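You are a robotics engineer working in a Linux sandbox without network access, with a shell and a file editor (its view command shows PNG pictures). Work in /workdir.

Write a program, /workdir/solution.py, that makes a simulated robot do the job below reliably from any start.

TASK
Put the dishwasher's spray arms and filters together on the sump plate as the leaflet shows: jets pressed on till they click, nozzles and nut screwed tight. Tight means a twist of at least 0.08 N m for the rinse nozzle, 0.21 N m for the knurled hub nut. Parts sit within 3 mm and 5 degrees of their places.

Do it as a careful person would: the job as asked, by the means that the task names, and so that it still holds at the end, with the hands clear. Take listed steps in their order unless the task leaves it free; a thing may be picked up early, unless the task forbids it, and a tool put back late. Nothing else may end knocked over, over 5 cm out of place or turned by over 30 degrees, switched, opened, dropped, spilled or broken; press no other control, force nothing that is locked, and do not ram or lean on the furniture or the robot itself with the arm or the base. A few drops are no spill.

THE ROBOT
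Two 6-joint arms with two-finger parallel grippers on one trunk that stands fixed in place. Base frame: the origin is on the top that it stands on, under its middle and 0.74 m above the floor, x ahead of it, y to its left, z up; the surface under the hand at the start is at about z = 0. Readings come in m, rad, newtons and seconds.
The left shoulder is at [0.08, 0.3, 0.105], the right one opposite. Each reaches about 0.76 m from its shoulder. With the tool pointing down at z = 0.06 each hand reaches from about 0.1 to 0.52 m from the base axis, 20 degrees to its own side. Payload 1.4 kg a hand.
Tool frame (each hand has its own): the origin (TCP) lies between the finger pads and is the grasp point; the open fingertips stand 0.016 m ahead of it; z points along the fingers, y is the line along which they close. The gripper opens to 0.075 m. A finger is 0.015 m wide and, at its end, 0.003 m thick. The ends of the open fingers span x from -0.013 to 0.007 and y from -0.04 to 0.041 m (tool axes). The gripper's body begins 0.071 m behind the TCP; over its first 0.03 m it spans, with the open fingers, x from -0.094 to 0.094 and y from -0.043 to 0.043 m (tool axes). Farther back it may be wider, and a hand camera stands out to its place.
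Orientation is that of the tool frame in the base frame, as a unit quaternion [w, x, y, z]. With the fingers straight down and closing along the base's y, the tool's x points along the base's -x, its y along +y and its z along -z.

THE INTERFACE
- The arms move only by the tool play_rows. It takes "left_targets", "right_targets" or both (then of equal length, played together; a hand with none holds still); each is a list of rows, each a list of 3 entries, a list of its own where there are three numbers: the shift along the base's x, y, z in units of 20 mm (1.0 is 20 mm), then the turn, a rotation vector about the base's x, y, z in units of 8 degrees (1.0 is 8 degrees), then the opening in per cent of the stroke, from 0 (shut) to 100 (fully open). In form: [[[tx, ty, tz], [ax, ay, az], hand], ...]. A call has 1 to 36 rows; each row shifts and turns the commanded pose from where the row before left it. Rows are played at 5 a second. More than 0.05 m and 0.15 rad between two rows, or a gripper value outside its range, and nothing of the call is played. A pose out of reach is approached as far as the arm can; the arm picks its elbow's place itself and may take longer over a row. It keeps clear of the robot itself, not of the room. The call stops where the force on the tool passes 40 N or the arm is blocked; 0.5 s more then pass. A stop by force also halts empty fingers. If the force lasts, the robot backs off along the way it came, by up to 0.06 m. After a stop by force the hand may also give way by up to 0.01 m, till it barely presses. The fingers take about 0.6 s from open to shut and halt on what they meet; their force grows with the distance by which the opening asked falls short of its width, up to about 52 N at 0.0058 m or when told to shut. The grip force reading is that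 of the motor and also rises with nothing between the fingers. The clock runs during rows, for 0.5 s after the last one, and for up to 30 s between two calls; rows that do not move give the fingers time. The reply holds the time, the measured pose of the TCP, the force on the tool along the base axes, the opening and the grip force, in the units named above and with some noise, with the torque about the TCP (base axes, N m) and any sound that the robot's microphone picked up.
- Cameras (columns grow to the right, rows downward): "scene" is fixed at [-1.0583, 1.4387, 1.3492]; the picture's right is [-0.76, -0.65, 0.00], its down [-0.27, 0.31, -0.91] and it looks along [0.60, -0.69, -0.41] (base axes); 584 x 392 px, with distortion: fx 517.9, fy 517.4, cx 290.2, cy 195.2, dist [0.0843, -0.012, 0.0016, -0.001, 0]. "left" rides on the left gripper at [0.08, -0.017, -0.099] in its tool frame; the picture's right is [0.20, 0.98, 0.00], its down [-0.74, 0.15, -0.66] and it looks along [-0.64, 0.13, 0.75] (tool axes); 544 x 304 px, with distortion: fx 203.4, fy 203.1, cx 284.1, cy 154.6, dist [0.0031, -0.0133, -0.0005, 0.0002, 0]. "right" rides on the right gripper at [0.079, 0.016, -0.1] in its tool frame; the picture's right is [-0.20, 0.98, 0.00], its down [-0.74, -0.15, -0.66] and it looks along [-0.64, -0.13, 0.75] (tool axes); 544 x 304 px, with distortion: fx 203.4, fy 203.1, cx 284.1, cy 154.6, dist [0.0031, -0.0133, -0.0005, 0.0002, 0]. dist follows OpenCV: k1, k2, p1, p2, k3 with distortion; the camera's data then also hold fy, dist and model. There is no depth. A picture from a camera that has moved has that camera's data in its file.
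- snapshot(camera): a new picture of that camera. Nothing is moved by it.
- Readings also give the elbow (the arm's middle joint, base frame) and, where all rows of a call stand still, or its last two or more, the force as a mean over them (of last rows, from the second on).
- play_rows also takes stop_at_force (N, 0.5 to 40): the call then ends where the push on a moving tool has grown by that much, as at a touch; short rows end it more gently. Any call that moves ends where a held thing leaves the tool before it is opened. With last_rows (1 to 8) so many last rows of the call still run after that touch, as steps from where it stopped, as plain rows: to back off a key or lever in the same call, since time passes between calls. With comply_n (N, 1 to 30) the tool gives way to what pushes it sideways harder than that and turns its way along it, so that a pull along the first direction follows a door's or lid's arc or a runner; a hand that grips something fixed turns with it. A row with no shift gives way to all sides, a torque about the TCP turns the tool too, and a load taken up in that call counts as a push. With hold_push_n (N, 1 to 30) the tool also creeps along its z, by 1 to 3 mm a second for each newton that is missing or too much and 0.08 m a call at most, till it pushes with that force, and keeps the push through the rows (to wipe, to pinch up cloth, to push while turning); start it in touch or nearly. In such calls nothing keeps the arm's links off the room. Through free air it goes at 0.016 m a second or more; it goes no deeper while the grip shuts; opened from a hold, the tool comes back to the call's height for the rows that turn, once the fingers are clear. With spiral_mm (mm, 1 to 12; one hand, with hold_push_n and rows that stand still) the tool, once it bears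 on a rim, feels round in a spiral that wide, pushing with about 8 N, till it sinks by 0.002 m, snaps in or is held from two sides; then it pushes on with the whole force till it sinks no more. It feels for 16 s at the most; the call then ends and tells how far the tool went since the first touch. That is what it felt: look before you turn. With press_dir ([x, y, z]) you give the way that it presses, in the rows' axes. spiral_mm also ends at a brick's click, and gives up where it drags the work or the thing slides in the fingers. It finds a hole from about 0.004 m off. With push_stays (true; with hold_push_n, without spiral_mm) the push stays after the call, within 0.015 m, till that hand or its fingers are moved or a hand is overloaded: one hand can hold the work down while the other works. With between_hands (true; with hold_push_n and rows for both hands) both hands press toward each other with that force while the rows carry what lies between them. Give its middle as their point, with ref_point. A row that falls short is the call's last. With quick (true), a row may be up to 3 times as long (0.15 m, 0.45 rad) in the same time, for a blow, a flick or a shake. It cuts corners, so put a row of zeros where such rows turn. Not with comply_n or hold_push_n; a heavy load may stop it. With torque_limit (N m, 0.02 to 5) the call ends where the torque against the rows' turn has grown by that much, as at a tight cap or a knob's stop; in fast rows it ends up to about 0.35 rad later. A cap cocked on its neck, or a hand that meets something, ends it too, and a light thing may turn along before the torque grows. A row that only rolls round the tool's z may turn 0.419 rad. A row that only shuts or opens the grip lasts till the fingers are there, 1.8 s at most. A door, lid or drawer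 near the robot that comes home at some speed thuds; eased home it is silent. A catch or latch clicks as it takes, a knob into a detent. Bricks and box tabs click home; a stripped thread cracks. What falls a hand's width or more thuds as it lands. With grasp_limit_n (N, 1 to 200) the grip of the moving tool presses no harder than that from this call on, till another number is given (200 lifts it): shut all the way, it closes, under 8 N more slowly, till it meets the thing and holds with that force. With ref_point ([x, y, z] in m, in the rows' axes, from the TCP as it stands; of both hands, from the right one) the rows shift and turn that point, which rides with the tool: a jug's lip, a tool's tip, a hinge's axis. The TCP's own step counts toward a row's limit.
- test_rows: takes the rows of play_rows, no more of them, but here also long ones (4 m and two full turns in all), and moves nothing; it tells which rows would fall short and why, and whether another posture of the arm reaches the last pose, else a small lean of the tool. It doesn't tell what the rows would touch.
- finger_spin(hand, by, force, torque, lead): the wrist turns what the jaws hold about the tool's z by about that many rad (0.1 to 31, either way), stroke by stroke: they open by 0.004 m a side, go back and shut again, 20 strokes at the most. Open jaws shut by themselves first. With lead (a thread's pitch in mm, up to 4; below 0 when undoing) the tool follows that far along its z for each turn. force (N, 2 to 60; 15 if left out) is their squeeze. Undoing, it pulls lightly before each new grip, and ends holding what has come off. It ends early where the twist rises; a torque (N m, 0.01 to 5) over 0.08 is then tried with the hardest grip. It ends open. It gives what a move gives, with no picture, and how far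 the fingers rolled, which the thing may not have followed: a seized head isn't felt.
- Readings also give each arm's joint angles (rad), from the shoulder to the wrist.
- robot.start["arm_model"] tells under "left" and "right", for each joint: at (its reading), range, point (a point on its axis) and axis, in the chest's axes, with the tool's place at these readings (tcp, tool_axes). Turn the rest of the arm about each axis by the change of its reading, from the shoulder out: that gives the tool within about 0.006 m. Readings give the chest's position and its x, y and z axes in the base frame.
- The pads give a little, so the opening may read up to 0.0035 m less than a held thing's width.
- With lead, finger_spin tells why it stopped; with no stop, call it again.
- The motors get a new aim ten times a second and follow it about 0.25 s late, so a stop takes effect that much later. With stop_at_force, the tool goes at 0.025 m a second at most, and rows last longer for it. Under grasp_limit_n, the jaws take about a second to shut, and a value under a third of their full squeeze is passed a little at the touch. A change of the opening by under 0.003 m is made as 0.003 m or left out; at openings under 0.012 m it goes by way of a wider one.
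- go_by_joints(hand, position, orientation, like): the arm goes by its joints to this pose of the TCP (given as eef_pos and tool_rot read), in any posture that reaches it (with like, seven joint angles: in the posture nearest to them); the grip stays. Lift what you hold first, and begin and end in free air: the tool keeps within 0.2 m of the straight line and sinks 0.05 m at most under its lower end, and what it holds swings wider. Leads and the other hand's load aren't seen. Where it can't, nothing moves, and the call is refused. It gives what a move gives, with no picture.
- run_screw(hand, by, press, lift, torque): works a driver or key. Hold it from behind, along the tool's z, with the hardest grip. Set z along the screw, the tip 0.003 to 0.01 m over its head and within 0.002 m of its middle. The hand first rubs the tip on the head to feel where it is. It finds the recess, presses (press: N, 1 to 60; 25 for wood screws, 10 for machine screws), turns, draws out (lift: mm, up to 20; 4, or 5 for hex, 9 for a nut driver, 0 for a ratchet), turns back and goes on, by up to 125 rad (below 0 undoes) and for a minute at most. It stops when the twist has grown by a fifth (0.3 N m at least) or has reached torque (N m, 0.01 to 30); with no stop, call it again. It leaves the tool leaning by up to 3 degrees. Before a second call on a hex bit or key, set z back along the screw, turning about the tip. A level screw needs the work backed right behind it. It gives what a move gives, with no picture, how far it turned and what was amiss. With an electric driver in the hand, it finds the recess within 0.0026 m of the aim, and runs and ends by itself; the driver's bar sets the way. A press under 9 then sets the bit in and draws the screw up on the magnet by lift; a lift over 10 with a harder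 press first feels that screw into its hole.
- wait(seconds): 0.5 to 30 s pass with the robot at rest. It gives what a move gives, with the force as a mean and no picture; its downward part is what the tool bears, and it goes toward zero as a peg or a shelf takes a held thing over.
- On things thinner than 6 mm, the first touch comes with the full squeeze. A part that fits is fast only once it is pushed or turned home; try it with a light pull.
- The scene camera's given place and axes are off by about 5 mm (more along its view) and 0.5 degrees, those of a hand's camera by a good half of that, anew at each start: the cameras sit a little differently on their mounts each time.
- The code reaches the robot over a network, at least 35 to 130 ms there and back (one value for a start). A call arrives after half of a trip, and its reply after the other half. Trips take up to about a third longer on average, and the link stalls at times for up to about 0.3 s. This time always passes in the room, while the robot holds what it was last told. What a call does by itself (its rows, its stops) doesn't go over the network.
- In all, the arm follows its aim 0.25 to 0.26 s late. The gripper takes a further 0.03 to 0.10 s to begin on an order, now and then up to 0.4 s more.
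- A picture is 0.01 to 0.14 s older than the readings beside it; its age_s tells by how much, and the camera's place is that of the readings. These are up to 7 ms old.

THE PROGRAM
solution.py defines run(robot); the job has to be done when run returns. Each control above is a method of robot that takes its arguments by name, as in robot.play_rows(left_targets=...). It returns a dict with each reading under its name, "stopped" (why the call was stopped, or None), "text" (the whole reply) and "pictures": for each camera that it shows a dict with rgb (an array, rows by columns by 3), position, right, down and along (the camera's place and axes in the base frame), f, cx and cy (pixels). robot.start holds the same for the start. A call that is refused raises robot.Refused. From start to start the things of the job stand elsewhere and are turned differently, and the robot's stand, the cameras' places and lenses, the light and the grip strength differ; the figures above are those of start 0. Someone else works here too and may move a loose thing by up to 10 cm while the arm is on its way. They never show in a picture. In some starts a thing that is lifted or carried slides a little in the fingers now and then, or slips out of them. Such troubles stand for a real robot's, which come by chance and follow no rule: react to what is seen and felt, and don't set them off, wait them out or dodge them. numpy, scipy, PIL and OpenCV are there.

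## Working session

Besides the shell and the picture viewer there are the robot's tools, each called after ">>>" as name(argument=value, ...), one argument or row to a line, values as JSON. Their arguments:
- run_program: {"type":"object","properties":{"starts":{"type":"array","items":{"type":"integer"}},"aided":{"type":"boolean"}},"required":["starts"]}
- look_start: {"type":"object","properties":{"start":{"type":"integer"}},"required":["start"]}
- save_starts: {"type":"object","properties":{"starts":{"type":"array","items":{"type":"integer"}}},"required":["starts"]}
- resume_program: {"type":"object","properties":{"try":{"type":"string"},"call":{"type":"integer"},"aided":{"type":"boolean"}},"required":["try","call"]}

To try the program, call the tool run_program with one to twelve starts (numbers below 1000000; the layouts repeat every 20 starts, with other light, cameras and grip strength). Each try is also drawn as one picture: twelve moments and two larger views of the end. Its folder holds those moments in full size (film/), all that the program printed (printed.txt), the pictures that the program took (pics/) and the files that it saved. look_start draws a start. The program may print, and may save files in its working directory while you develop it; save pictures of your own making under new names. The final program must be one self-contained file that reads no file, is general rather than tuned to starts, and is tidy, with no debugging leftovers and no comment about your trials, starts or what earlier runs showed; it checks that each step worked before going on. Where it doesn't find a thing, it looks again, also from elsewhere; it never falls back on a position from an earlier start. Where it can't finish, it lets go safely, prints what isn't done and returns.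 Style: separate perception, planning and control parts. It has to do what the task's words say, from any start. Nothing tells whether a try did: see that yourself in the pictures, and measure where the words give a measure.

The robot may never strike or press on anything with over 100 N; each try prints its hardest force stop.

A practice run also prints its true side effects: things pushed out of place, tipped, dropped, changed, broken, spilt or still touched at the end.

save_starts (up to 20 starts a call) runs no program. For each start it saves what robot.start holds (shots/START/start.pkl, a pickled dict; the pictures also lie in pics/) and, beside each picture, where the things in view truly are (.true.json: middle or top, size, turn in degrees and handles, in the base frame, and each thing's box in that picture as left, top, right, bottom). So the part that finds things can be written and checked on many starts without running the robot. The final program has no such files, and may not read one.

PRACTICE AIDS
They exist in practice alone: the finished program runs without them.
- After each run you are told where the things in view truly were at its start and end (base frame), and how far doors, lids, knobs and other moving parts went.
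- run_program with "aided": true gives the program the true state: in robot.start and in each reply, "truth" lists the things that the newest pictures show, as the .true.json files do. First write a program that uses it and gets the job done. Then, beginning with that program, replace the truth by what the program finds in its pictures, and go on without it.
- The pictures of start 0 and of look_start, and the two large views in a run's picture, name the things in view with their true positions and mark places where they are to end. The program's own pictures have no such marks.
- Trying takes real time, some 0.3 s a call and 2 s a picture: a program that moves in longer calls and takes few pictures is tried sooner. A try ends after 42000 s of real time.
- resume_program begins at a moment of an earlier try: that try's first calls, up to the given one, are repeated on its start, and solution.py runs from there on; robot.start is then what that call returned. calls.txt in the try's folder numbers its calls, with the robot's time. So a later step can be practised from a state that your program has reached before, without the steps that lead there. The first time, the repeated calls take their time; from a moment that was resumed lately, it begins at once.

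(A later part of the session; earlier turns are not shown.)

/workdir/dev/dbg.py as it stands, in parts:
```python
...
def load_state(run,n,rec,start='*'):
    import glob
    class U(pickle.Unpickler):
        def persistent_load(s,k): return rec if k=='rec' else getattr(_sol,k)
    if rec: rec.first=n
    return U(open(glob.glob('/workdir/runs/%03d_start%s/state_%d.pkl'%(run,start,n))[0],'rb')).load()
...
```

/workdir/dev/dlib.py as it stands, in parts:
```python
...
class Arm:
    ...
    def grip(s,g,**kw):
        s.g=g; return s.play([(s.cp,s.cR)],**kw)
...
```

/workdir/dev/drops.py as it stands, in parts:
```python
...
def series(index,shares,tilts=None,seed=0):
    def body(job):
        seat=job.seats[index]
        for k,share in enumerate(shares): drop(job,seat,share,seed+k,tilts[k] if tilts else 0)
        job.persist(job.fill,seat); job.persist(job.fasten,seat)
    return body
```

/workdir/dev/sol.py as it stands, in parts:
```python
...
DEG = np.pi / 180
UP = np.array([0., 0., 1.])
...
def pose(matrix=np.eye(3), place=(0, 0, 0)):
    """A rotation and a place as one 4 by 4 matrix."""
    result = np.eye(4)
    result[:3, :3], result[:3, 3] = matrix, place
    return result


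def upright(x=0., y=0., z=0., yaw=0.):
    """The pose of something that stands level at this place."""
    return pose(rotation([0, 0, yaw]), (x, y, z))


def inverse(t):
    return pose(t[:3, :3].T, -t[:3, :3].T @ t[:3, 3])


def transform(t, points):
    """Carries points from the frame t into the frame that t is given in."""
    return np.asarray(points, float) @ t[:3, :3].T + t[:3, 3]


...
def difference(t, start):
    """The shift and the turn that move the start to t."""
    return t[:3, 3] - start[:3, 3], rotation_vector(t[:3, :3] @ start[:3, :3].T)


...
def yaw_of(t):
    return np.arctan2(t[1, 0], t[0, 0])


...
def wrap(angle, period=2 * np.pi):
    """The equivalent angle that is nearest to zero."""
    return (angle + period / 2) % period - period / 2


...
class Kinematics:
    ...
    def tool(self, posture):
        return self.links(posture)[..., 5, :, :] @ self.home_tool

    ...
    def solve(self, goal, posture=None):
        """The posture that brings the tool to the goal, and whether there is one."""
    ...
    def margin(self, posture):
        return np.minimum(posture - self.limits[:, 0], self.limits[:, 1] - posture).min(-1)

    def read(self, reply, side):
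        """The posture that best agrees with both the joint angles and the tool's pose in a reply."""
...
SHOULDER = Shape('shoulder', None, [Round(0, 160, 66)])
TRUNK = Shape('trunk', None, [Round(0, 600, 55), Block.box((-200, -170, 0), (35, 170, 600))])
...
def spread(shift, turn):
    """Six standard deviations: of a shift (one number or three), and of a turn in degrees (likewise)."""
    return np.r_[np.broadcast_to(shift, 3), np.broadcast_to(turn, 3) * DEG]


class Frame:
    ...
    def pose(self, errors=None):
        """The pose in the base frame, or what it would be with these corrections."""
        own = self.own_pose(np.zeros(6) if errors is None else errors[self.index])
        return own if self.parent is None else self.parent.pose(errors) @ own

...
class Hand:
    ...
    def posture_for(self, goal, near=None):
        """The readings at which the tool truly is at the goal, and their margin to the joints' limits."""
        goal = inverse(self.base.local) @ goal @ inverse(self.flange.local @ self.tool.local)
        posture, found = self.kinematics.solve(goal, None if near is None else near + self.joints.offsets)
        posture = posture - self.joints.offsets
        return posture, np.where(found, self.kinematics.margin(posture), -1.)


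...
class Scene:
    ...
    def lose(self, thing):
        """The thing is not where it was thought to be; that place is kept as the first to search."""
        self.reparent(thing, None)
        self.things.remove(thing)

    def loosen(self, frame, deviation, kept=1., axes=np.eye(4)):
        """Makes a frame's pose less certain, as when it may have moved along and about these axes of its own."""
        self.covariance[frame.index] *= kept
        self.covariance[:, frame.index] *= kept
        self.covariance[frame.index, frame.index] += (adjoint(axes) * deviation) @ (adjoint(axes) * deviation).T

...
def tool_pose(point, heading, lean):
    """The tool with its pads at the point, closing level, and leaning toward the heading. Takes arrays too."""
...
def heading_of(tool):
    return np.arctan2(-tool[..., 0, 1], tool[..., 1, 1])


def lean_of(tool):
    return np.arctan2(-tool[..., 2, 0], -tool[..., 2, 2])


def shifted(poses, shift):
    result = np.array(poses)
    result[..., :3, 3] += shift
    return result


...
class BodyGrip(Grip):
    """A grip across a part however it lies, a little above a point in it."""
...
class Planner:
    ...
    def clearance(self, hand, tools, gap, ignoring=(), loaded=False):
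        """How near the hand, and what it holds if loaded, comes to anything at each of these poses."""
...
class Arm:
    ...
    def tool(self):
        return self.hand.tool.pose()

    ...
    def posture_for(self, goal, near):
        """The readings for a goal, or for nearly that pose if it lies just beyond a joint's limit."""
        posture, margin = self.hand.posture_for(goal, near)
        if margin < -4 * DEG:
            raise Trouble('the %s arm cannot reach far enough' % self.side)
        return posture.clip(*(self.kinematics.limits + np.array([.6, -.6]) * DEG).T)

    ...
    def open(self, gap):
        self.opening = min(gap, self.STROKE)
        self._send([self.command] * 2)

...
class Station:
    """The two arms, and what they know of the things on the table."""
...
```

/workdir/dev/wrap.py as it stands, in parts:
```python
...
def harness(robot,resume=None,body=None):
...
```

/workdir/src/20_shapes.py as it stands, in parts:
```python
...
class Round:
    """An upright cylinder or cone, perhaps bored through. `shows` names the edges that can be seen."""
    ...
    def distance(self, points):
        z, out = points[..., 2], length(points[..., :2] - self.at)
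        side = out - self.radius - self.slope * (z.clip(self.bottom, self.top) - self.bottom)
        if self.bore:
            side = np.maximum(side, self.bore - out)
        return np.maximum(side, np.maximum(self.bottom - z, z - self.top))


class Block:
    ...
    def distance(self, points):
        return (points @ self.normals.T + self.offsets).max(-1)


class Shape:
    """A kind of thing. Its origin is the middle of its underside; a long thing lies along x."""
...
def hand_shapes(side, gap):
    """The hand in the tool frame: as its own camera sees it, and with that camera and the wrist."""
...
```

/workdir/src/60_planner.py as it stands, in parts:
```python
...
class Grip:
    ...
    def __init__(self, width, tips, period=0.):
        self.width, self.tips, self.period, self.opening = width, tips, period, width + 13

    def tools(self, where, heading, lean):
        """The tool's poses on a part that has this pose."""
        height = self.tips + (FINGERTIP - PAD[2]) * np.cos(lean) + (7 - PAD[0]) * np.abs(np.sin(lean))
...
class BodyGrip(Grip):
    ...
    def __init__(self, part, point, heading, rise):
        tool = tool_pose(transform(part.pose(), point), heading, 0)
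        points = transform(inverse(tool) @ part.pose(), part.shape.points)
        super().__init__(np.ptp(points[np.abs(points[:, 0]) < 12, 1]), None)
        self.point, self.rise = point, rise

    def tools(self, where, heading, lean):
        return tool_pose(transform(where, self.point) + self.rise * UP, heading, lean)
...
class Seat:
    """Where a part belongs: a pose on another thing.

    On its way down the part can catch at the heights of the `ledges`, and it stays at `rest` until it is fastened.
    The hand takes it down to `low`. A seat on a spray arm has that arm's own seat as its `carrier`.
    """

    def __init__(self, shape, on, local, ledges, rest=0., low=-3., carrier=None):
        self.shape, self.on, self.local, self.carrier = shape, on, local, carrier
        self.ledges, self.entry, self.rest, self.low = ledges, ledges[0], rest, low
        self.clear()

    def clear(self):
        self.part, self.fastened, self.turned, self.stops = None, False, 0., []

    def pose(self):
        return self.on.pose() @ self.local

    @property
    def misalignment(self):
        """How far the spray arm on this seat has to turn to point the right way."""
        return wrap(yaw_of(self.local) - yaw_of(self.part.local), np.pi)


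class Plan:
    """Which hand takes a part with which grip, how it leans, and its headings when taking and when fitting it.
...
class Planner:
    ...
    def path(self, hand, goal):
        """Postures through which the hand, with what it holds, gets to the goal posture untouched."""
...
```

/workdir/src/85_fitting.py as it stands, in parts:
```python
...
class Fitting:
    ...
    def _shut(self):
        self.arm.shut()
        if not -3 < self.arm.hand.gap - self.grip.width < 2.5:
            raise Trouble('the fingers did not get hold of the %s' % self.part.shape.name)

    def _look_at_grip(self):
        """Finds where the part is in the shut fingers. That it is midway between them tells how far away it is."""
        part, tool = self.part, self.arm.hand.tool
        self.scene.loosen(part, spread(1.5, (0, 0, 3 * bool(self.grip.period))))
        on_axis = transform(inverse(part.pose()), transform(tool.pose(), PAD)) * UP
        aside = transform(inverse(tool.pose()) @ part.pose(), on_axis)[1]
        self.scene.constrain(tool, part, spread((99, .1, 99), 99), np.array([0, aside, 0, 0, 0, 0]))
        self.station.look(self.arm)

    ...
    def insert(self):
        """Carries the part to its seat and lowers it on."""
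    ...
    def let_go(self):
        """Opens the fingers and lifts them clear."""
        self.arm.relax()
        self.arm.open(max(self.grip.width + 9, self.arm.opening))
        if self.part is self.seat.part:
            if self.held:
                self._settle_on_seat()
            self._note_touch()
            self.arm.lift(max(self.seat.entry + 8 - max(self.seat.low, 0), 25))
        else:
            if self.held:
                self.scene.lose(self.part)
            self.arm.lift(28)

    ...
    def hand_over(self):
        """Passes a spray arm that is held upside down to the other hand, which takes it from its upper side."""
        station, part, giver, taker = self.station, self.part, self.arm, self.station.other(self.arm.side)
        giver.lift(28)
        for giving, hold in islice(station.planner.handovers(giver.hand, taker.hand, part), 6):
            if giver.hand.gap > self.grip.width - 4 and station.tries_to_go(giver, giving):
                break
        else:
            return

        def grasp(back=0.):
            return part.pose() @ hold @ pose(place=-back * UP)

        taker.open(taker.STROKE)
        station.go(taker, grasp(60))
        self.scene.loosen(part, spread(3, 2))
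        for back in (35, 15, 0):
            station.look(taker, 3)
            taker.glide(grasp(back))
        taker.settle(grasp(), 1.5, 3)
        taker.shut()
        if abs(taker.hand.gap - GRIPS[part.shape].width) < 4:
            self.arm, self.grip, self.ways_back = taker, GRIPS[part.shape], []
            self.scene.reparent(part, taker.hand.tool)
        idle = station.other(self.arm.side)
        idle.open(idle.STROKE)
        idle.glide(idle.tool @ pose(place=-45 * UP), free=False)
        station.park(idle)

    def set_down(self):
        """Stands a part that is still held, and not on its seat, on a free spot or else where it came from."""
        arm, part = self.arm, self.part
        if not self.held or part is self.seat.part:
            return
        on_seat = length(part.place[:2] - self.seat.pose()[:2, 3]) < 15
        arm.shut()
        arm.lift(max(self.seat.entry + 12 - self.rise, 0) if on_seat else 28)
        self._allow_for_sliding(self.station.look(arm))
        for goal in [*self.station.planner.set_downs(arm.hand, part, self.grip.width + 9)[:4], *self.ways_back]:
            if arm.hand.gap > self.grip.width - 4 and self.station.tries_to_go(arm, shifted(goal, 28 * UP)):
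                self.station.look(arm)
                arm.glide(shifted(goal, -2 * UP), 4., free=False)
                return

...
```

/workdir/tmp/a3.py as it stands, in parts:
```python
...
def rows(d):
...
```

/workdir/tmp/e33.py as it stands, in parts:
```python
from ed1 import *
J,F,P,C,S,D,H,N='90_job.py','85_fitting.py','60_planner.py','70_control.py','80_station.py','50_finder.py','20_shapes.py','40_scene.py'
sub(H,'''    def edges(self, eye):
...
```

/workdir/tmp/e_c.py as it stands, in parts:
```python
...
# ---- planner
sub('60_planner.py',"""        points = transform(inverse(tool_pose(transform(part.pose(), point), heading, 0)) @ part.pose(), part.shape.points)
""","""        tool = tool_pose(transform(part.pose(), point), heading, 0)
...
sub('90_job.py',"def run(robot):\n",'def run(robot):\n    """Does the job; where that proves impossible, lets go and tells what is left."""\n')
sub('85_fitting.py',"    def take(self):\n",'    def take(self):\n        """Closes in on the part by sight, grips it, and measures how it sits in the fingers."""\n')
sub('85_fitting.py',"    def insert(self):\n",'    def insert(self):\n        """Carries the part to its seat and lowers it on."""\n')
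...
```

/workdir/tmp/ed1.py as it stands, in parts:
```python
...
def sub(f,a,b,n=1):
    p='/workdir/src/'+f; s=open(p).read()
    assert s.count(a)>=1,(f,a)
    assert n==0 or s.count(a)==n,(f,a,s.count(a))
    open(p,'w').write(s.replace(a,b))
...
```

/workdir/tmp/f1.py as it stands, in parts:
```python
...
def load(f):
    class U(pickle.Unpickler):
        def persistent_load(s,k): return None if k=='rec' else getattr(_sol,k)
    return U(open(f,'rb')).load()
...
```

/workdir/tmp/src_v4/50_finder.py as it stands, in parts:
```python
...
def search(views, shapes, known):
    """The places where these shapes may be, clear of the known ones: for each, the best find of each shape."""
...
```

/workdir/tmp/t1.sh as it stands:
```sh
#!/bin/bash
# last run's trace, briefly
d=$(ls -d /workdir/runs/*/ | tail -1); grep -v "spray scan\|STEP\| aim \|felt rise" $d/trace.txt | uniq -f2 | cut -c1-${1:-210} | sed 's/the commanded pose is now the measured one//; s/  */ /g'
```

```bash
cd /workdir/tmp && cat > e_f.py <<'EOF'
from ed1 import *
sub('60_planner.py',"""        self.width, self.tips, self.period, self.opening = width, tips, period, width + 13
""","""        self.width, self.tips, self.period, self.opening = width, tips, period, width + 13
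        self.gaps = width - 3, width + 2.5                      # between which the fingers should shut on it
        self.upset = spread(1.5, (0, 0, 3 * bool(period)))      # how far that may move it
""")
sub('60_planner.py',"""        self.point, self.rise = point, rise
""","""        self.point, self.rise = point, rise
        self.gaps, self.upset = (.55 * self.width, self.width + 6), spread(2, 5)
""")
sub('85_fitting.py',"if not -3 < self.arm.hand.gap - self.grip.width < 2.5:","if not self.grip.gaps[0] < self.arm.hand.gap < self.grip.gaps[1]:")
sub('85_fitting.py',"self.scene.loosen(part, spread(1.5, (0, 0, 3 * bool(self.grip.period))))","self.scene.loosen(part, self.grip.upset)")
sub('85_fitting.py',"if giver.hand.gap > self.grip.width - 4 and station","if not giver.empty and station")
sub('85_fitting.py',"if arm.hand.gap > self.grip.width - 4 and self.station","if not arm.empty and self.station")
sub('85_fitting.py',"""            if self.held:
                self.scene.lose(self.part)
""","""            if self.part in self.scene.things:
                self.scene.lose(self.part)
""")
sub('85_fitting.py','"""Opens the fingers and lifts them clear."""','"""Opens the fingers and lifts them clear. A part that is not on its seat has to be found anew."""')
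sub('70_control.py',"""    @property
    def twist(self):""","""    @property
    def empty(self):
        \"\"\"Whether the fingers have shut on nothing.\"\"\"
        return self.hand.gap < 6

    @property
    def twist(self):""")
EOF
python3 e_f.py; cd ..; python3 build.py; ls runs/037_start24/*.pkl; sed -n '1,3p;232,236p' runs/037_start24/calls.txt | cut -c1-150; wc -l runs/037_start24/calls.txt; cat >> dev/drops.py <<'EOF'
def again(index,then):
    """forgets where the part of this seat's kind lies, then goes on"""
    def body(job):
        S=job.seats[index].shape; seated=[s.part for s in job.seats]
        for p in job.parts:
            if p.shape is S and p not in seated and p in job.scene.things: job.scene.lose(p); break
        then(job)
    return body
EOF
cat > solution.py <<'EOF'
import sys; sys.path.insert(0,'/workdir/dev')
from drops import *
def run(robot): harness(robot,resume=(37,234,24),body=again(4,series(4,[.8,.95,.65,.7],[0,0,0,0],seed=5)))
EOF
```

```text
runs/037_start24/log.pkl
runs/037_start24/looks.pkl
runs/037_start24/state_154.pkl
runs/037_start24/state_181.pkl
runs/037_start24/state_205.pkl
runs/037_start24/state_234.pkl
runs/037_start24/state_251.pkl
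runs/037_start24/state_261.pkl
runs/037_start24/state_275.pkl
runs/037_start24/state_287.pkl
runs/037_start24/state_301.pkl
runs/037_start24/state_313.pkl
runs/037_start24/views_181.pkl
runs/037_start24/views_205.pkl
runs/037_start24/views_234.pkl
runs/037_start24/views_251.pkl
1 3.7 s play_rows
2 4.8 s play_rows
3 8.6 s play_rows
232 430.0 s snapshot
233 433.5 s play_rows
234 433.6 s snapshot
235 450.3 s play_rows
236 453.2 s play_rows
319 runs/037_start24/calls.txt
```

>>> resume_program(
  try="037_start24",
  call=234,
  aided=true,
)

```text
start 24: the program crashed; ended at 721 s after 107 calls; force stops 0; side effects: none; picture: runs/038_start24/film.png
truly, at the start (base frame, m): sump plate middle [0.326, -0.013, 0.07], turned -91.0 degrees; filter cup middle [0.45, 0.345, 0.025], turned -90.0 degrees; filter cup middle [0.445, -0.335, 0.025], turned -90.0 degrees; overflow pipe middle [0.445, -0.402, 0.051], turned -90.0 degrees; bearing bush middle [0.388, 0.368, 0.01], turned -90.0 degrees; wash arm middle [0.35, 0.228, 0.017], turned 0.0 degrees; spacer sleeve middle [0.388, 0.308, 0.016], turned -90.0 degrees; rinse arm middle [0.35, -0.265, 0.015], turned 0.0 degrees; top collar middle [0.36, -0.342, 0.008], turned -90.0 degrees; knurled hub nut middle [0.36, -0.404, 0.012], turned -90.0 degrees; wash jet middle [0.242, 0.37, 0.013], turned -90.0 degrees; wash jet middle [0.288, 0.37, 0.013], turned -90.0 degrees; wash jet middle [0.288, 0.315, 0.013], turned -90.0 degrees; wash jet middle [0.334, 0.37, 0.013], turned -90.0 degrees; wash jet middle [0.303, 0.274, 0.013], turned 51.0 degrees; rinse nozzle middle [0.3, -0.342, 0.013], turned -90.0 degrees
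truly, at the end (base frame, m): sump plate middle [0.326, -0.013, 0.07], turned -91.0 degrees; filter cup middle [0.292, 0.06, 0.029], turned -102.0 degrees; filter cup middle [0.288, -0.085, 0.029], turned -90.0 degrees; overflow pipe middle [0.38, -0.147, 0.055], turned -53.0 degrees; bearing bush middle [0.326, -0.013, 0.058], turned -143.0 degrees; wash arm middle [0.087, -0.116, 0.013], turned -76.0 degrees; rinse arm middle [0.35, -0.265, 0.015], turned 0.0 degrees; rinse nozzle middle [0.245, -0.342, 0.013], turned -90.0 degrees; rinse parts tray middle [0.35, -0.33, 0.009], turned -90.0 degrees; wash parts tray middle [0.35, 0.29, 0.006], turned -90.0 degrees; spray arm leaflet middle [0.596, -0.02, 0.133], turned -90.0 degrees
Trying again, because no hand can bring the wash arm to its seat.
Trying again, because no hand can pick up the wash arm.
Trying again, because no hand can pick up the wash arm.
Trying again, because no hand can pick up the wash arm.
Trying again, because no hand can pick up the wash arm.
Trying again, because no hand can pick up the wash arm.
Trying again, because no hand can pick up the wash arm.
Traceback (most recent call last):
  File "solution.py", line 3, in run
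    def run(robot): harness(robot,resume=(37,234,24),body=again(4,series(4,[.8,.95,.65,.7],[0,0,0,0],seed=5)))
                    ~~~~~~~^^^^^^^^^^^^^^^^^^^^^^^^^^^^^^^^^^^^^^^^^^^^^^^^^^^^^^^^^^^^^^^^^^^^^^^^^^^^^^^^^^^
  File "/workdir/dev/wrap.py", line 93, in harness
    if body: return body(job)
                    ~~~~^^^^^
  File "/workdir/dev/drops.py", line 34, in body
    then(job)
    ~~~~^^^^^
  File "/workdir/dev/drops.py", line 25, in body
    for k,share in enumerate(shares): drop(job,seat,share,seed+k,tilts[k] if tilts else 0)
                                      ~~~~^^^^^^^^^^^^^^^^^^^^^^^^^^^^^^^^^^^^^^^^^^^^^^^^
  File "/workdir/dev/drops.py", line 18, in drop
    try: job.persist(job.fill,seat)
         ~~~~~~~~~~~^^^^^^^^^^^^^^^
  File "/workdir/dev/sol.py", line 2233, in persist
    return step(seat)
  File "/workdir/dev/wrap.py", line 25, in f
    try: r=f0(self,*a,**k)
           ~~^^^^^^^^^^^^^
  File "/workdir/dev/sol.py", line 2279, in fill
    self.stand_up(parts[len(self.plans_tried) % len(parts)], seat)
    ~~~~~~~~~~~~~^^^^^^^^^^^^^^^^^^^^^^^^^^^^^^^^^^^^^^^^^^^^^^^^^
  File "/workdir/dev/sol.py", line 2260, in stand_up
    fitting = Fitting(self.station, self.choose(self.planner.pickups(part), 'pick up the ' + part.shape.name), seat)
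                                    ~~~~~~~~~~~^^^^^^^^^^^^^^^^^^^^^^^^^^^^^^^^^^^^^^^^^^^^^^^^^^^^^^^^^^^^^^
  File "/workdir/dev/sol.py", line 2254, in choose
    raise Trouble('no hand can ' + purpose)
sol.Trouble: no hand can pick up the wash arm
```

```bash
cd /workdir && tmp/t1.sh 190
```

```text
[243 448s] identify 4 views: arm(372,15) middle [361. 11. 27.] tilt 90 rating 0.32F (true [359. 8.] z[ 8. 46.] yaw -69.0 tilt 90)
[244 482s] plan right cost 13.6 lean 10 take 111 fit 0 swing 0 from [372. 15. 27.]
[253 497s] took ['0.51/0.62', '0.53/0.64', 'grip'] gap 25.1 fit 0.19 in hand [ 38.24 -12.73 0.45]
[256 500s] TROUBLE in go : there is no free way for the right hand
[260 534s] set down at [147. -68. 15.] tilt 50 lean 132 (true [138. -63.] z[-6. 51.] yaw -128.0 tilt 44)
[272 554s] identify 4 views: arm(132,-58) middle [122. -51. 18.] tilt 91 rating 0.43F (true [122. -54.] z[-1. 39.] yaw -127.0 tilt 90)
[272 554s] TROUBLE in fill : no hand can bring the wash arm to its seat
[272 554s] plan right cost 11.7 lean 0 take 53 fit 0 swing 0 from [133. -59. 18.]
[284 598s] took ['0.45/0.61', '0.43/0.64', 'grip'] gap 25.1 fit 0.14 in hand [ 36.59 -12.09 9.53]
[290 608s] set down at [136. -34. 18.] tilt 55 lean 139 (true [127. -35.] z[-5. 50.] yaw -96.0 tilt 50)
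[302 626s] studs 0.09
[302 626s] identify 4 views: arm(145,-32) middle [146. -32. 13.] tilt 0 rating 0.45 (true [143. -35.] z[ 0. 26.] yaw -86.0 tilt 0)
[302 626s] plan right cost 6.2 lean 25 take 95 fit 88 swing 0 from [146. -32. 0.]
[311 666s] took ['0.45/0.74', '0.46/0.76', 'grip'] gap 37.6 fit 0.44 in hand [ 5.21 -0.06 19.2 ]
[313 671s] DROP wash arm at [274. -67. 187.]
[314 672s] robot: ['heard: thud']
[327 694s] identify 4 views: wash arm MISSING (true [ 87. -116.] z[ 0. 26.] yaw -76.0 tilt 0)
[334 707s] identify 3 views: wash arm MISSING (true [ 87. -116.] z[ 0. 26.] yaw -76.0 tilt 0)
[341 720s] studs 0.20
[341 720s] identify 3 views: arm(87,-112) middle [ 87. -113. 15.] tilt 2 rating 0.34F (true [ 87. -116.] z[ 0. 26.] yaw -76.0 tilt 0)
[341 720s] TROUBLE in fill : no hand can pick up the wash arm
[341 720s] CRASH Traceback (most recent call last):
 File "/workdir/dev/wrap.py", line 93, in harness
 if body: return body(job)
 ~~~~^^^^^
 File "/workdir/dev/drops.py", line 34, in body
 then(job)
 File "/workdir/dev/drops.py", line 25, in body
 for k,share in enumerate(shares): drop(job,seat,share,seed+k,tilts[k] if tilts else 0)
 ~~~~^^^^^^^^^^^^^^^^^^^^^^^^^^^^^^^^^^^^^^^^^^^^^^^^
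 File "/workdir/dev/drops.py", line 18, in drop
 try: job.persist(job.fill,seat)
 File "/workdir/dev/sol.py", line 2233, in persist
 return step(seat)
 File "/workdir/dev/wrap.py", line 25, in f
 try: r=f0(self,*a,**k)
 File "/workdir/dev/sol.py", line 2279, in fill
 self.stand_up(parts[len(self.plans_tried) % len(parts)], seat)
 ~~~~~~~~~~~~~^^^^^^^^^^^^^^^^^^^^^^^^^^^^^^^^^^^^^^^^^^^^^^^^^
 File "/workdir/dev/sol.py", line 2260, in stand_up
 fitting = Fitting(self.station, self.choose(self.planner.pickups(part), 'pick up the ' + part.shape.name), seat)
 ~~~~~~~~~~~^^^^^^^^^^^^^^^^^^^^^^^^^^^^^^^^^^^^^^^^^^^^^^^^^^^^^^^^^^^^^^
 File "/workdir/dev/sol.py", line 2254, in choose
 raise Trouble('no hand can ' + purpose)
sol.Trouble: no hand can pick up the wash arm

[341 720s] END cpu 159
```

```bash
cd /workdir; grep -h -o "robot: .*\(body\|leant\|itself\).*" runs/0*/trace.txt | cut -c1-260 | sort | uniq -c | sort -rn | head; ls tmp/*.py | tr '\n' ' '; cd tmp; cat > p1.py <<'EOF'
import sys; sys.path.insert(0,'/workdir/dev')
from dbg import *
job=load_state(38,341,None,24); pl=job.planner; sc=job.scene; part=job.parts[4]; where=part.pose()
axis=where[:3,0]; print(where[:3,3],yaw_of(where)/DEG)
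for side,hand in sc.hands.items():
  for share in (0,.3,.7,-.3,-.7):
    for h in (0,180):
        heading=np.arctan2(axis[1],axis[0])+h*DEG; g=BodyGrip(part,(share*124,0,10),heading,0); leans=np.arange(-50,51,20)*DEG
        tools=g.tools(where,heading,leans); m=hand.posture_for(tools)[1]
        if (m>0).any():
            keep=sc.fixtures; r1=pl.clearance(hand,shifted(tools,1.5*UP),g.opening,[part]); sc.fixtures=keep[1:]; r2=pl.clearance(hand,shifted(tools,1.5*UP),g.opening,[part]); sc.fixtures=keep
            print(side,share,round(wrap(heading)/DEG),'margin',(m/DEG).round(),'room',r1.round(),'no trunk',r2.round())
EOF
python3 p1.py
```

```text
      7 robot: ['the right forearm leant on something, up to 5 N']
      3 robot: ['the right forearm leant on something, up to 4 N']
      1 robot: ['the right forearm leant on something, up to 20 N']
      1 robot: ['the right forearm leant on something, up to 19 N']
      1 robot: ["right hand out of reach, approached as far as the arm can: row 34 (row 34: the arm would meet the robot's body; short by 0.005 m and 0.122 rad)"]
      1 robot: ["right hand out of reach, approached as far as the arm can: row 1 (row 1: the arm would meet the robot's body; short by 0.005 m and 0.122 rad)"]
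      1 robot: ["right hand out of reach, approached as far as the arm can: row 1 (row 1: the arm would meet the robot's body; short by 0.005 m and 0.017 rad)", 'heard: snap']
      1 robot: ["left hand out of reach, approached as far as the arm can: row 7 (row 7: the arm would meet the robot's body; short by 0.004 m and 0.0 rad)"]
      1 robot: ["left hand out of reach, approached as far as the arm can: row 24 (row 24: the arm would meet the robot's body; short by 0.012 m and 0.07 rad)"]
      1 robot: ["left hand out of reach, approached as far as the arm can: row 1 (row 1: the arm would meet the robot's body; short by 0.009 m and 0.052 rad)"]
tmp/a1.py tmp/a2.py tmp/a3.py tmp/a4.py tmp/a5.py tmp/a6.py tmp/a7.py tmp/a8.py tmp/b0.py tmp/b1.py tmp/b2.py tmp/b3.py tmp/b4.py tmp/c1.py tmp/c2.py tmp/cal.py tmp/cal2.py tmp/e.py tmp/e1.py tmp/e2.py tmp/e3.py tmp/e30.py tmp/e31.py tmp/e32.py tmp/e33.py tmp/e34.py tmp/e35.py tmp/e36.py tmp/e37.py tmp/e38.py tmp/e39.py tmp/e40.py tmp/e_a.py tmp/e_b.py tmp/e_c.py tmp/e_d.py tmp/e_e.py tmp/e_f.py tmp/ed1.py tmp/f1.py tmp/f2.py tmp/f3.py tmp/fing.py tmp/fr.py tmp/fr2.py tmp/grid.py tmp/i1.py tmp/k1.py tmp/k2.py tmp/k3.py tmp/k4.py tmp/l1.py tmp/mont.py tmp/n1.py tmp/p1.py tmp/p2.py tmp/p3.py tmp/p4.py tmp/p5.py tmp/p6.py tmp/plot.py tmp/reach.py tmp/s1.py tmp/show.py tmp/stub.py tmp/t1.py tmp/t2.py tmp/t3.py tmp/t4.py tmp/t5.py tmp/t6.py tmp/tr.py tmp/tri.py tmp/up.py tmp/v1.py tmp/w1.py tmp/zoom.py [  87.1  -112.74    1.87] -75.56379310752509
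left 0 -76 margin [-57. -57.  -6.  31.  63.  42.] room [-61. -54. -13. -39. -44. -64.] no trunk [-61. -54. -12.   6.   5.  -2.]
left 0.3 -76 margin [-57. -57. -57.  25.  60.  51.] room [-63. -59. -30. -14. -35. -55.] no trunk [-63. -59. -30.  -6.   5.  -3.]
left 0.7 -76 margin [-57. -57. -57.  -0.  51.  64.] room [-43. -49. -39. -46. -22. -47.] no trunk [-43. -49. -39. -46. -19.  -3.]
left -0.3 -76 margin [-57. -57.   6.  36.  56.  34.] room [-58. -36. -39. -38. -59. -74.] no trunk [-58. -36.   6.   6.   5.  -2.]
left -0.7 -76 margin [-57. -12.  15.  40.  45.  24.] room [-45. -39. -39. -49. -66. -61.] no trunk [-45.   0.   6.   7.   5.  -2.]
right 0 104 margin [-1. 14. 29. 36. 21.  8.] room [-75. -64. -50. -25. -27. -43.] no trunk [-12.   5.   6. -11. -27. -43.]
right 0.3 -76 margin [  4.   8.  -7. -26. -38. -46.] room [-63. -59. -30.  -6. -35. -55.] no trunk [-63. -59. -30.  -6.   5.  -3.]
right 0.3 104 margin [ 5. 18. 29. 30. 18.  9.] room [-69. -61. -34. -33. -34. -53.] no trunk [-12.   4. -11. -33. -34. -53.]
right 0.7 -76 margin [ 13.  12.  16. -12. -31. -43.] room [-43. -49. -39. -46. -22. -47.] no trunk [-43. -49. -39. -46. -19.  -3.]
right 0.7 104 margin [12. 21. 28. 24. 17.  6.] room [-59. -51. -33. -33. -31. -49.] no trunk [-12.  -7. -33. -33. -31. -49.]
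right -0.3 104 margin [-7. 10. 27. 42. 26.  9.] room [-63. -73. -64. -42. -22. -24.] no trunk [-12.   5.   6.   6.   1. -24.]
right -0.7 104 margin [-18.   3.  23.  44.  33.  14.] room [-68. -69. -65. -59. -52. -23.] no trunk [-12.   5.   6.   7.   5.  -2.]
```

View /workdir/runs/038_start24/film.png

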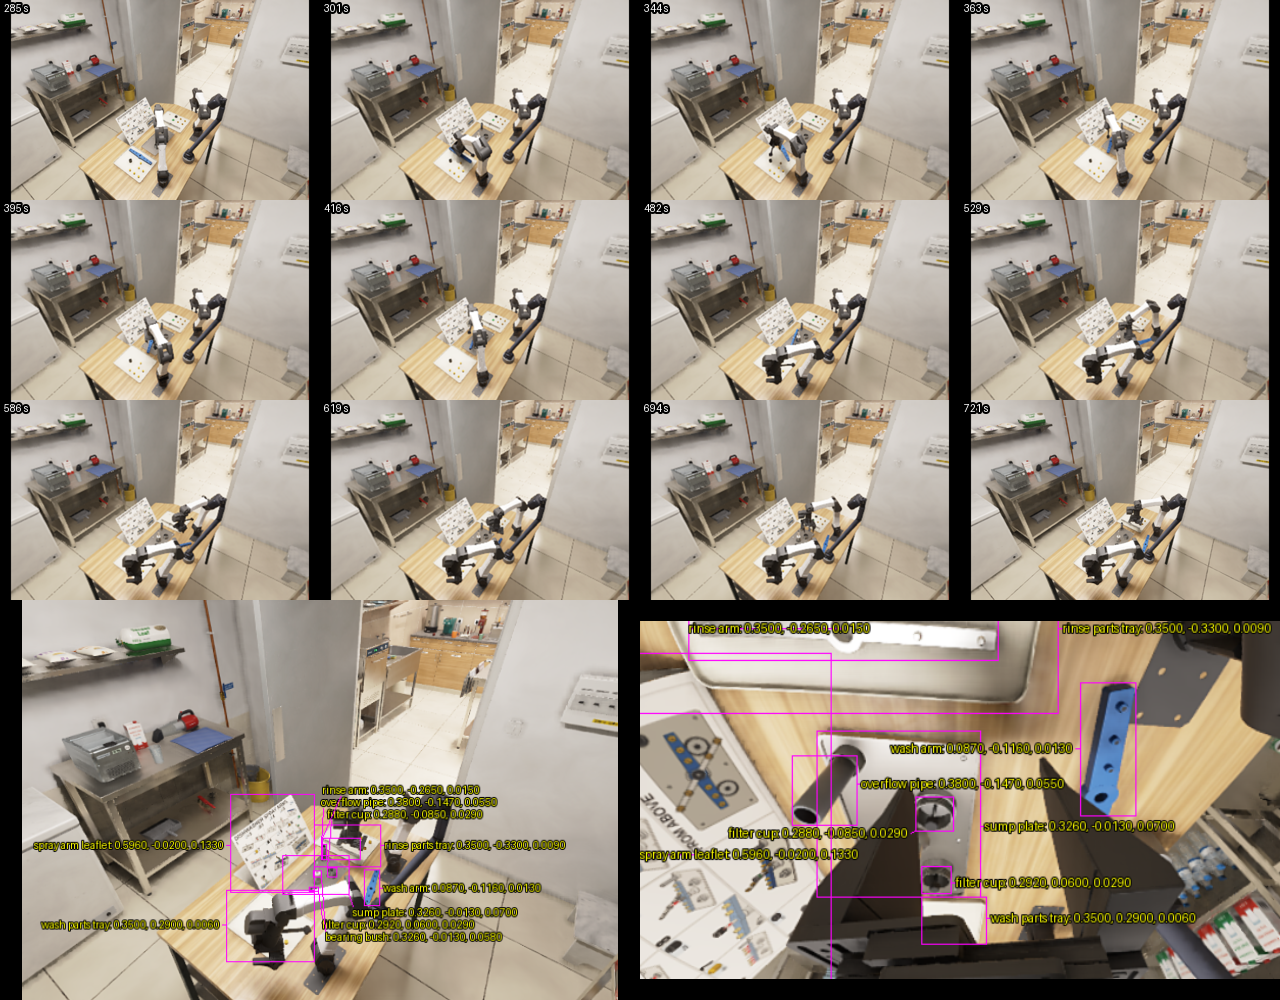

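```bash
cd /workdir/tmp && cat > p2.py <<'EOF'
import glob,pickle,re,numpy as np,os
for d in sorted(glob.glob('/workdir/runs/0*')):
    if not os.path.exists(d+'/trace.txt') or not re.search('leant|s body',open(d+'/trace.txt').read()): continue
    log=pickle.load(open(d+'/log.pkl','rb')); n=0
    for i,(name,k,r) in enumerate(log):
        m=re.search(r"the (\w+) forearm leant.*|(\w+) hand out of reach.*robot's body",r['text'])
        if m and n<3:
            n+=1; s=m[1] or m[2]; print(d[-11:],i,'leant' if m[1] else 'body',s,'from',(np.array(log[i-1][2][s+'_eef_pos'])*1e3).round(),'to',(np.array(r[s+'_eef_pos'])*1e3).round(),'elbow',(np.array(r[s+'_elbow'])*1e3).round(),np.round(r[s+'_tool_rot'],2))
EOF
python3 p2.py; python3 - <<'EOF'
import cv2,json,numpy as np,glob
ims=[]
for n in (0,4,6):
    f='/workdir/shots/%d/pics/000_scene'%n; im=cv2.imread(f+'.png'); c=json.load(open(f+'.json')); s=2
    R=np.array([c['right'],c['down'],c['along']]); K=np.array([[c['f'],0,c['cx']],[0,c['fy'],c['cy']],[0,0,1]])
    im=cv2.resize(im,None,fx=s,fy=s,interpolation=cv2.INTER_CUBIC)
    for z in (0,50,100,200,300,400):
        a=np.linspace(0,6.3,40); P=np.c_[55*np.cos(a),55*np.sin(a),0*a+z]/1e3
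        p=cv2.projectPoints((P-c['position'])@R.T,np.zeros(3),np.zeros(3),K,np.array(c['dist']))[0][:,0]*s
        cv2.polylines(im,[p.astype(np.int32)],False,(0,0,255),1,cv2.LINE_AA)
        if z==200: m=p.mean(0).astype(int)
    im=np.pad(im,((250,250),(250,250),(0,0))); ims.append(im[m[1]:m[1]+500,m[0]+50:m[0]+450])
cv2.imwrite('/workdir/tmp/g.png',np.hstack(ims))
EOF
```

```text
024_start10 403 body right from [ 276. -268.   87.] to [ 276. -267.   85.] elbow [ -59. -317.  329.] [0.27 0.06 0.96 0.03]
030_start18 126 body right from [ 481. -267.   59.] to [ 147. -125.  167.] elbow [  63. -314.  367.] [-0.15  0.84 -0.4   0.34]
030_start18 127 body right from [ 147. -125.  167.] to [ 147. -125.  167.] elbow [  63. -314.  367.] [-0.15  0.84 -0.4   0.34]
030_start18 151 body left from [166.  24.  53.] to [117. 156.  77.] elbow [ 66. 309. 367.] [-0.    0.93  0.01  0.37]Traceback (most recent call last):
  File "/workdir/tmp/p2.py", line 8, in <module>
    n+=1; s=m[1] or m[2]; print(d[-11:],i,'leant' if m[1] else 'body',s,'from',(np.array(log[i-1][2][s+'_eef_pos'])*1e3).round(),'to',(np.array(r[s+'_eef_pos'])*1e3).round(),'elbow',(np.array(r[s+'_elbow'])*1e3).round(),np.round(r[s+'_tool_rot'],2))
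                                                                                         ~~~~~~~~~~~^^^^^^^^^^^^^^
KeyError: 'right_eef_pos'
```

View /workdir/tmp/g.png

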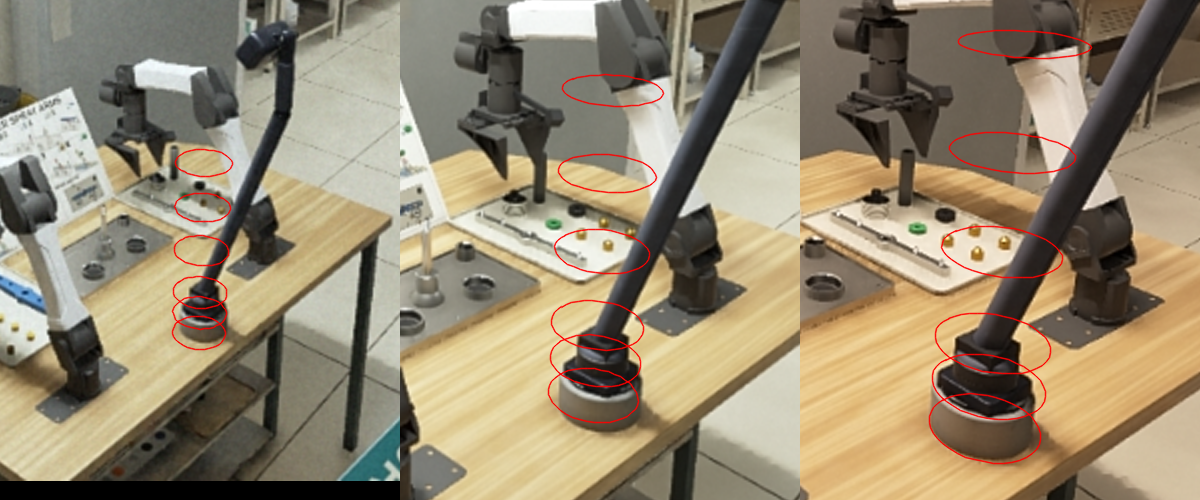

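```bash
cd /workdir/tmp && sed -i "s/np.array(log\[i-1\]\[2\]\[s+'_eef_pos'\])/np.array([x[2] for x in log[:i] if s+'_eef_pos' in x[2]][-1][s+'_eef_pos'])/" p2.py && python3 p2.py | tail -n +5
```

```text
031_start18 96 leant right from [132. -85. 106.] to [134. -87.  82.] elbow [  95. -286.  368.] [-0.51  0.4   0.66  0.38]
031_start18 97 leant right from [134. -87.  82.] to [134. -86.  82.] elbow [  94. -286.  368.] [-0.51  0.41  0.66  0.37]
031_start18 164 body left from [135.  76.  53.] to [138.  74.  27.] elbow [ 38. 383. 347.] [ 0.25  0.49  0.83 -0.13]
033_start18 169 leant right from [ 248. -165.   58.] to [ 252. -162.   37.] elbow [ 127. -233.  358.] [-0.09 -0.54  0.83 -0.09]
033_start18 170 leant right from [ 252. -162.   37.] to [ 252. -162.   36.] elbow [ 127. -233.  358.] [-0.09 -0.54  0.83 -0.09]
033_start18 171 leant right from [ 252. -162.   36.] to [ 252. -162.   35.] elbow [ 127. -232.  358.] [-0.09 -0.54  0.83 -0.09]
```

```bash
cd /workdir && cat > solution.py <<'EOF'
import sys; sys.path.insert(0,'/workdir/dev')
from dbg import *
def run(robot):
    st=Station(robot); arm=st.arms['right']; k=arm.kinematics; rnd=np.random.default_rng(0); out=[]; start=k.tool(arm.posture)
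    while len(out)<420:
        p=rnd.uniform((20,-190,10),(170,60,40 if len(out)<300 else 200)); goal=tool_pose(p,rnd.uniform(-np.pi,np.pi),rnd.uniform(-30,40)*DEG)
        q,ok=k.solve(goal)
        if not ok or k.margin(q)<3*DEG: continue
        hs=hand_shapes('right',50)[1]; P=transform(goal,hs.points)
        if P[:,2].min()<0: continue
        d=hs.distance(transform(inverse(goal),transform(upright(*k.base[:2]),SHOULDER.points))).min()
        if d<0: continue
        mid=k.solve(tool_pose(np.array([230,p[1],p[2]+60]),heading_of(goal),lean_of(goal)),q)[0]
        path=list(np.linspace(arm.posture,mid,5)[1:])+list(np.linspace(mid,q,4)[1:]); rows=[]; last=start
        for t in k.tool(np.array(path)):
            s,r=difference(t,last); last=t; rows.append([(s/20).tolist(),(r/(8*DEG)).tolist(),66])
        try: text=robot.test_rows(right_targets=rows)['text']
        except robot.Refused as e: text='refused %s'%e
        out.append((goal,q,text))
    pickle.dump(out,open('probe.pkl','wb'))
EOF
```

```text
(no output)
```

>>> run_program(
  starts=[24],
  aided=true,
)

```text
start 24: the program ran to its end; ended at 63 s after 420 calls; force stops 0; side effects: none; picture: runs/039_start24/film.png
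truly, at the start (base frame, m): sump plate middle [0.326, -0.013, 0.07], turned -91.0 degrees; filter cup middle [0.45, 0.345, 0.025], turned -90.0 degrees; filter cup middle [0.445, -0.335, 0.025], turned -90.0 degrees; overflow pipe middle [0.445, -0.402, 0.051], turned -90.0 degrees; bearing bush middle [0.388, 0.368, 0.01], turned -90.0 degrees; wash arm middle [0.35, 0.228, 0.017], turned 0.0 degrees; spacer sleeve middle [0.388, 0.308, 0.016], turned -90.0 degrees; rinse arm middle [0.35, -0.265, 0.015], turned 0.0 degrees; top collar middle [0.36, -0.342, 0.008], turned -90.0 degrees; knurled hub nut middle [0.36, -0.404, 0.012], turned -90.0 degrees; wash jet middle [0.242, 0.37, 0.013], turned -90.0 degrees; wash jet middle [0.288, 0.37, 0.013], turned -90.0 degrees; wash jet middle [0.288, 0.315, 0.013], turned -90.0 degrees; wash jet middle [0.334, 0.37, 0.013], turned -90.0 degrees; wash jet middle [0.303, 0.274, 0.013], turned 51.0 degrees; rinse nozzle middle [0.3, -0.342, 0.013], turned -90.0 degrees
truly, at the end (base frame, m): sump plate middle [0.326, -0.013, 0.07], turned -91.0 degrees; filter cup middle [0.45, 0.345, 0.025], turned -90.0 degrees; filter cup middle [0.445, -0.335, 0.025], turned -90.0 degrees; overflow pipe middle [0.445, -0.402, 0.051], turned -90.0 degrees; bearing bush middle [0.388, 0.368, 0.01], turned -90.0 degrees; wash arm middle [0.35, 0.228, 0.017], turned 0.0 degrees; spacer sleeve middle [0.388, 0.308, 0.016], turned -90.0 degrees; rinse arm middle [0.35, -0.265, 0.015], turned 0.0 degrees; top collar middle [0.36, -0.342, 0.008], turned -90.0 degrees; knurled hub nut middle [0.36, -0.404, 0.012], turned -90.0 degrees; wash jet middle [0.242, 0.37, 0.013], turned -90.0 degrees; wash jet middle [0.288, 0.37, 0.013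], turned -90.0 degrees; wash jet middle [0.288, 0.315, 0.013], turned -90.0 degrees; wash jet middle [0.334, 0.37, 0.013], turned -90.0 degrees; wash jet middle [0.303, 0.274, 0.013], turned 51.0 degrees; rinse nozzle middle [0.3, -0.342, 0.013], turned -90.0 degrees
```

```bash
cd /workdir/tmp && cat > p3.py <<'EOF'
import sys; sys.path.insert(0,'/workdir/dev')
from dbg import *
import glob,collections
out=pickle.load(open(sorted(glob.glob('/workdir/runs/*/probe.pkl'))[-1],'rb'))
print(collections.Counter(re.sub(r'[\d.]+','#',t)[:150] for g,q,t in out).most_common(6))
hs=hand_shapes('right',50)[1]
def room(S,g,w=np.eye(4)): return min(S.distance(transform(inverse(w)@g,hs.points)).min(),hs.distance(transform(inverse(g)@w,S.points)).min())
M={'foot':Shape('a',None,[Round(0,95,55)]),'col':Shape('a',None,[Round(0,600,55)]),'old':TRUNK}
body=np.array(["robot's body" in t for g,q,t in out]); print(body.sum())
for n,S in M.items():
    r=np.array([room(S,g) for g,q,t in out]); print(n,[(lo,int(body[(r>=lo)&(r<hi)].sum()),int(((r>=lo)&(r<hi)).sum())) for lo,hi in zip((-999,-40,-20,-10,0,10,20,40),(-40,-20,-10,0,10,20,40,999))])
r=np.array([room(M['foot'],g) for g,q,t in out])
for (g,q,t),b,x in zip(out,body,r):
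    if b and x>5: print(g[:3,3].round(),round(heading_of(g)/DEG),round(lean_of(g)/DEG),round(x),'sh %.0f'%room(SHOULDER,g,upright(80,-300)),re.findall(r'row \d.*?rad',t)[-1:])
EOF
python3 p3.py | cut -c1-600 | head -50
```

```text
[('every row is in reach', 199), ("right hand would fall short: row # (row #: the arm would meet the robot's body; short by # m and # rad; no clear posture reaches the last pose from he", 104), ("right hand would fall short: row #, # (row #: the arm would meet the robot's body; short by # m and # rad; no clear posture reaches the last pose from", 28), ('right hand would fall short: row #, #, #, # (row #: joint # at its end (# is at the shoulder); short by # m and # rad; no clear posture reaches the la', 14), ('right hand would fall short: row #, #, #, #, # (row #: joint # at its end (# is at t
134
foot [(-999, 10, 15), (-40, 45, 55), (-20, 27, 41), (-10, 22, 48), (0, 7, 33), (10, 5, 46), (20, 15, 141), (40, 3, 41)]
col [(-999, 78, 129), (-40, 32, 76), (-20, 5, 23), (-10, 1, 22), (0, 2, 31), (10, 4, 36), (20, 9, 83), (40, 3, 20)]
old [(-999, 117, 231), (-40, 9, 51), (-20, 5, 26), (-10, 1, 18), (0, 2, 24), (10, 0, 18), (20, 0, 49), (40, 0, 3)]
[  24. -160.   38.] 53 13 25 sh 17 ["row 7 (row 7: the arm would meet the robot's body; short by 0.019 m and 0.017 rad"]
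[  80. -172.   32.] -26 0 26 sh -5 ["row 7 (row 7: the arm would meet the robot's body; short by 0.043 m and 0.0 rad"]
[ 45. -92.  41.] -22 11 6 sh 39 ["row 7 (row 7: the arm would meet the robot's body; short by 0.062 m and 0.0 rad"]
[ 108. -142.   21.] 2 27 26 sh 16 ["row 7 (row 7: the arm would meet the robot's body; short by 0.006 m and 0.0 rad"]
[  74. -187.   31.] 39 -23 60 sh 13 ["row 7 (row 7: the arm would meet the robot's body; short by 0.014 m and 0.0 rad"]
[  21. -151.   27.] 65 19 25 sh 15 ["row 7 (row 7: the arm would meet the robot's body; short by 0.006 m and 0.0 rad"]
[  78. -156.   21.] 8 10 36 sh 11 ["row 7 (row 7: the arm would meet the robot's body; short by 0.022 m and 0.0 rad"]
[ 110. -153.   29.] 129 3 25 sh 9 ["row 7 (row 7: the arm would meet the robot's body; short by 0.005 m and 0.0 rad"]
[ 101. -183.   24.] 171 -24 34 sh 2 ["row 6, 7 (row 6: the arm would meet the robot's body; short by 0.022 m and 0.0 rad"]
[  58. -179.   37.] 19 -3 59 sh 2 ["row 7 (row 7: the arm would meet the robot's body; short by 0.041 m and 0.0 rad"]
[  71. -122.   32.] -33 -12 25 sh 11 ["row 7 (row 7: the arm would meet the robot's body; short by 0.003 m and 0.0 rad"]
[  37. -181.   28.] 121 3 25 sh -39 ["row 6, 7 (row 6: the arm would meet the robot's body; short by 0.006 m and 0.0 rad"]
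[  21. -175.   39.] 69 10 25 sh 12 ["row 7 (row 7: the arm would meet the robot's body; short by 0.025 m and 0.017 rad"]
[ 58. -67.  32.] -11 -5 10 sh 83 ["row 7 (row 7: the arm would meet the robot's body; short by 0.012 m and 0.0 rad"]
[  83. -161.   20.] -11 -20 25 sh 15 ["row 7 (row 7: the arm would meet the robot's body; short by 0.025 m and 0.0 rad"]
[ 134. -174.   25.] 154 7 25 sh 4 ["row 7 (row 7: the arm would meet the robot's body; short by 0.014 m and 0.0 rad"]
[ 142. -142.   27.] 172 -25 14 sh 25 ["row 7 (row 7: the arm would meet the robot's body; short by 0.026 m and 0.017 rad"]
[  40. -151.   45.] -8 -6 25 sh 9 ["row 7 (row 7: the arm would meet the robot's body; short by 0.029 m and 0.0 rad"]
[  68. -185.   82.] 121 -24 26 sh 22 ["row 7 (row 7: the arm would meet the robot's body; short by 0.016 m and 0.0 rad"]
[ 78. -53.  95.] -8 19 17 sh 104 ["row 7 (row 7: the arm would meet the robot's body; short by 0.041 m and 0.0 rad"]
[  43. -106.   74.] 102 -1 12 sh 25 ["row 7 (row 7: the arm would meet the robot's body; short by 0.037 m and 0.0 rad"]
[ 69. -45. 119.] -169 -28 12 sh 112 ["row 6, 7 (row 6: the arm would meet the robot's body; short by 0.004 m and 0.0 rad"]
[  73. -183.   70.] 32 6 64 sh -2 ["row 7 (row 7: the arm would meet the robot's body; short by 0.013 m and 0.0 rad"]
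[ 105. -184.   55.] 70 13 33 sh -46 ["row 6, 7 (row 6: the arm would meet the robot's body; short by 0.015 m and 0.0 rad"]
[ 70. -10. 126.] 2 27 16 sh 149 ["row 6, 7 (row 6: the arm would meet the robot's body; short by 0.005 m and 0.0 rad"]
```

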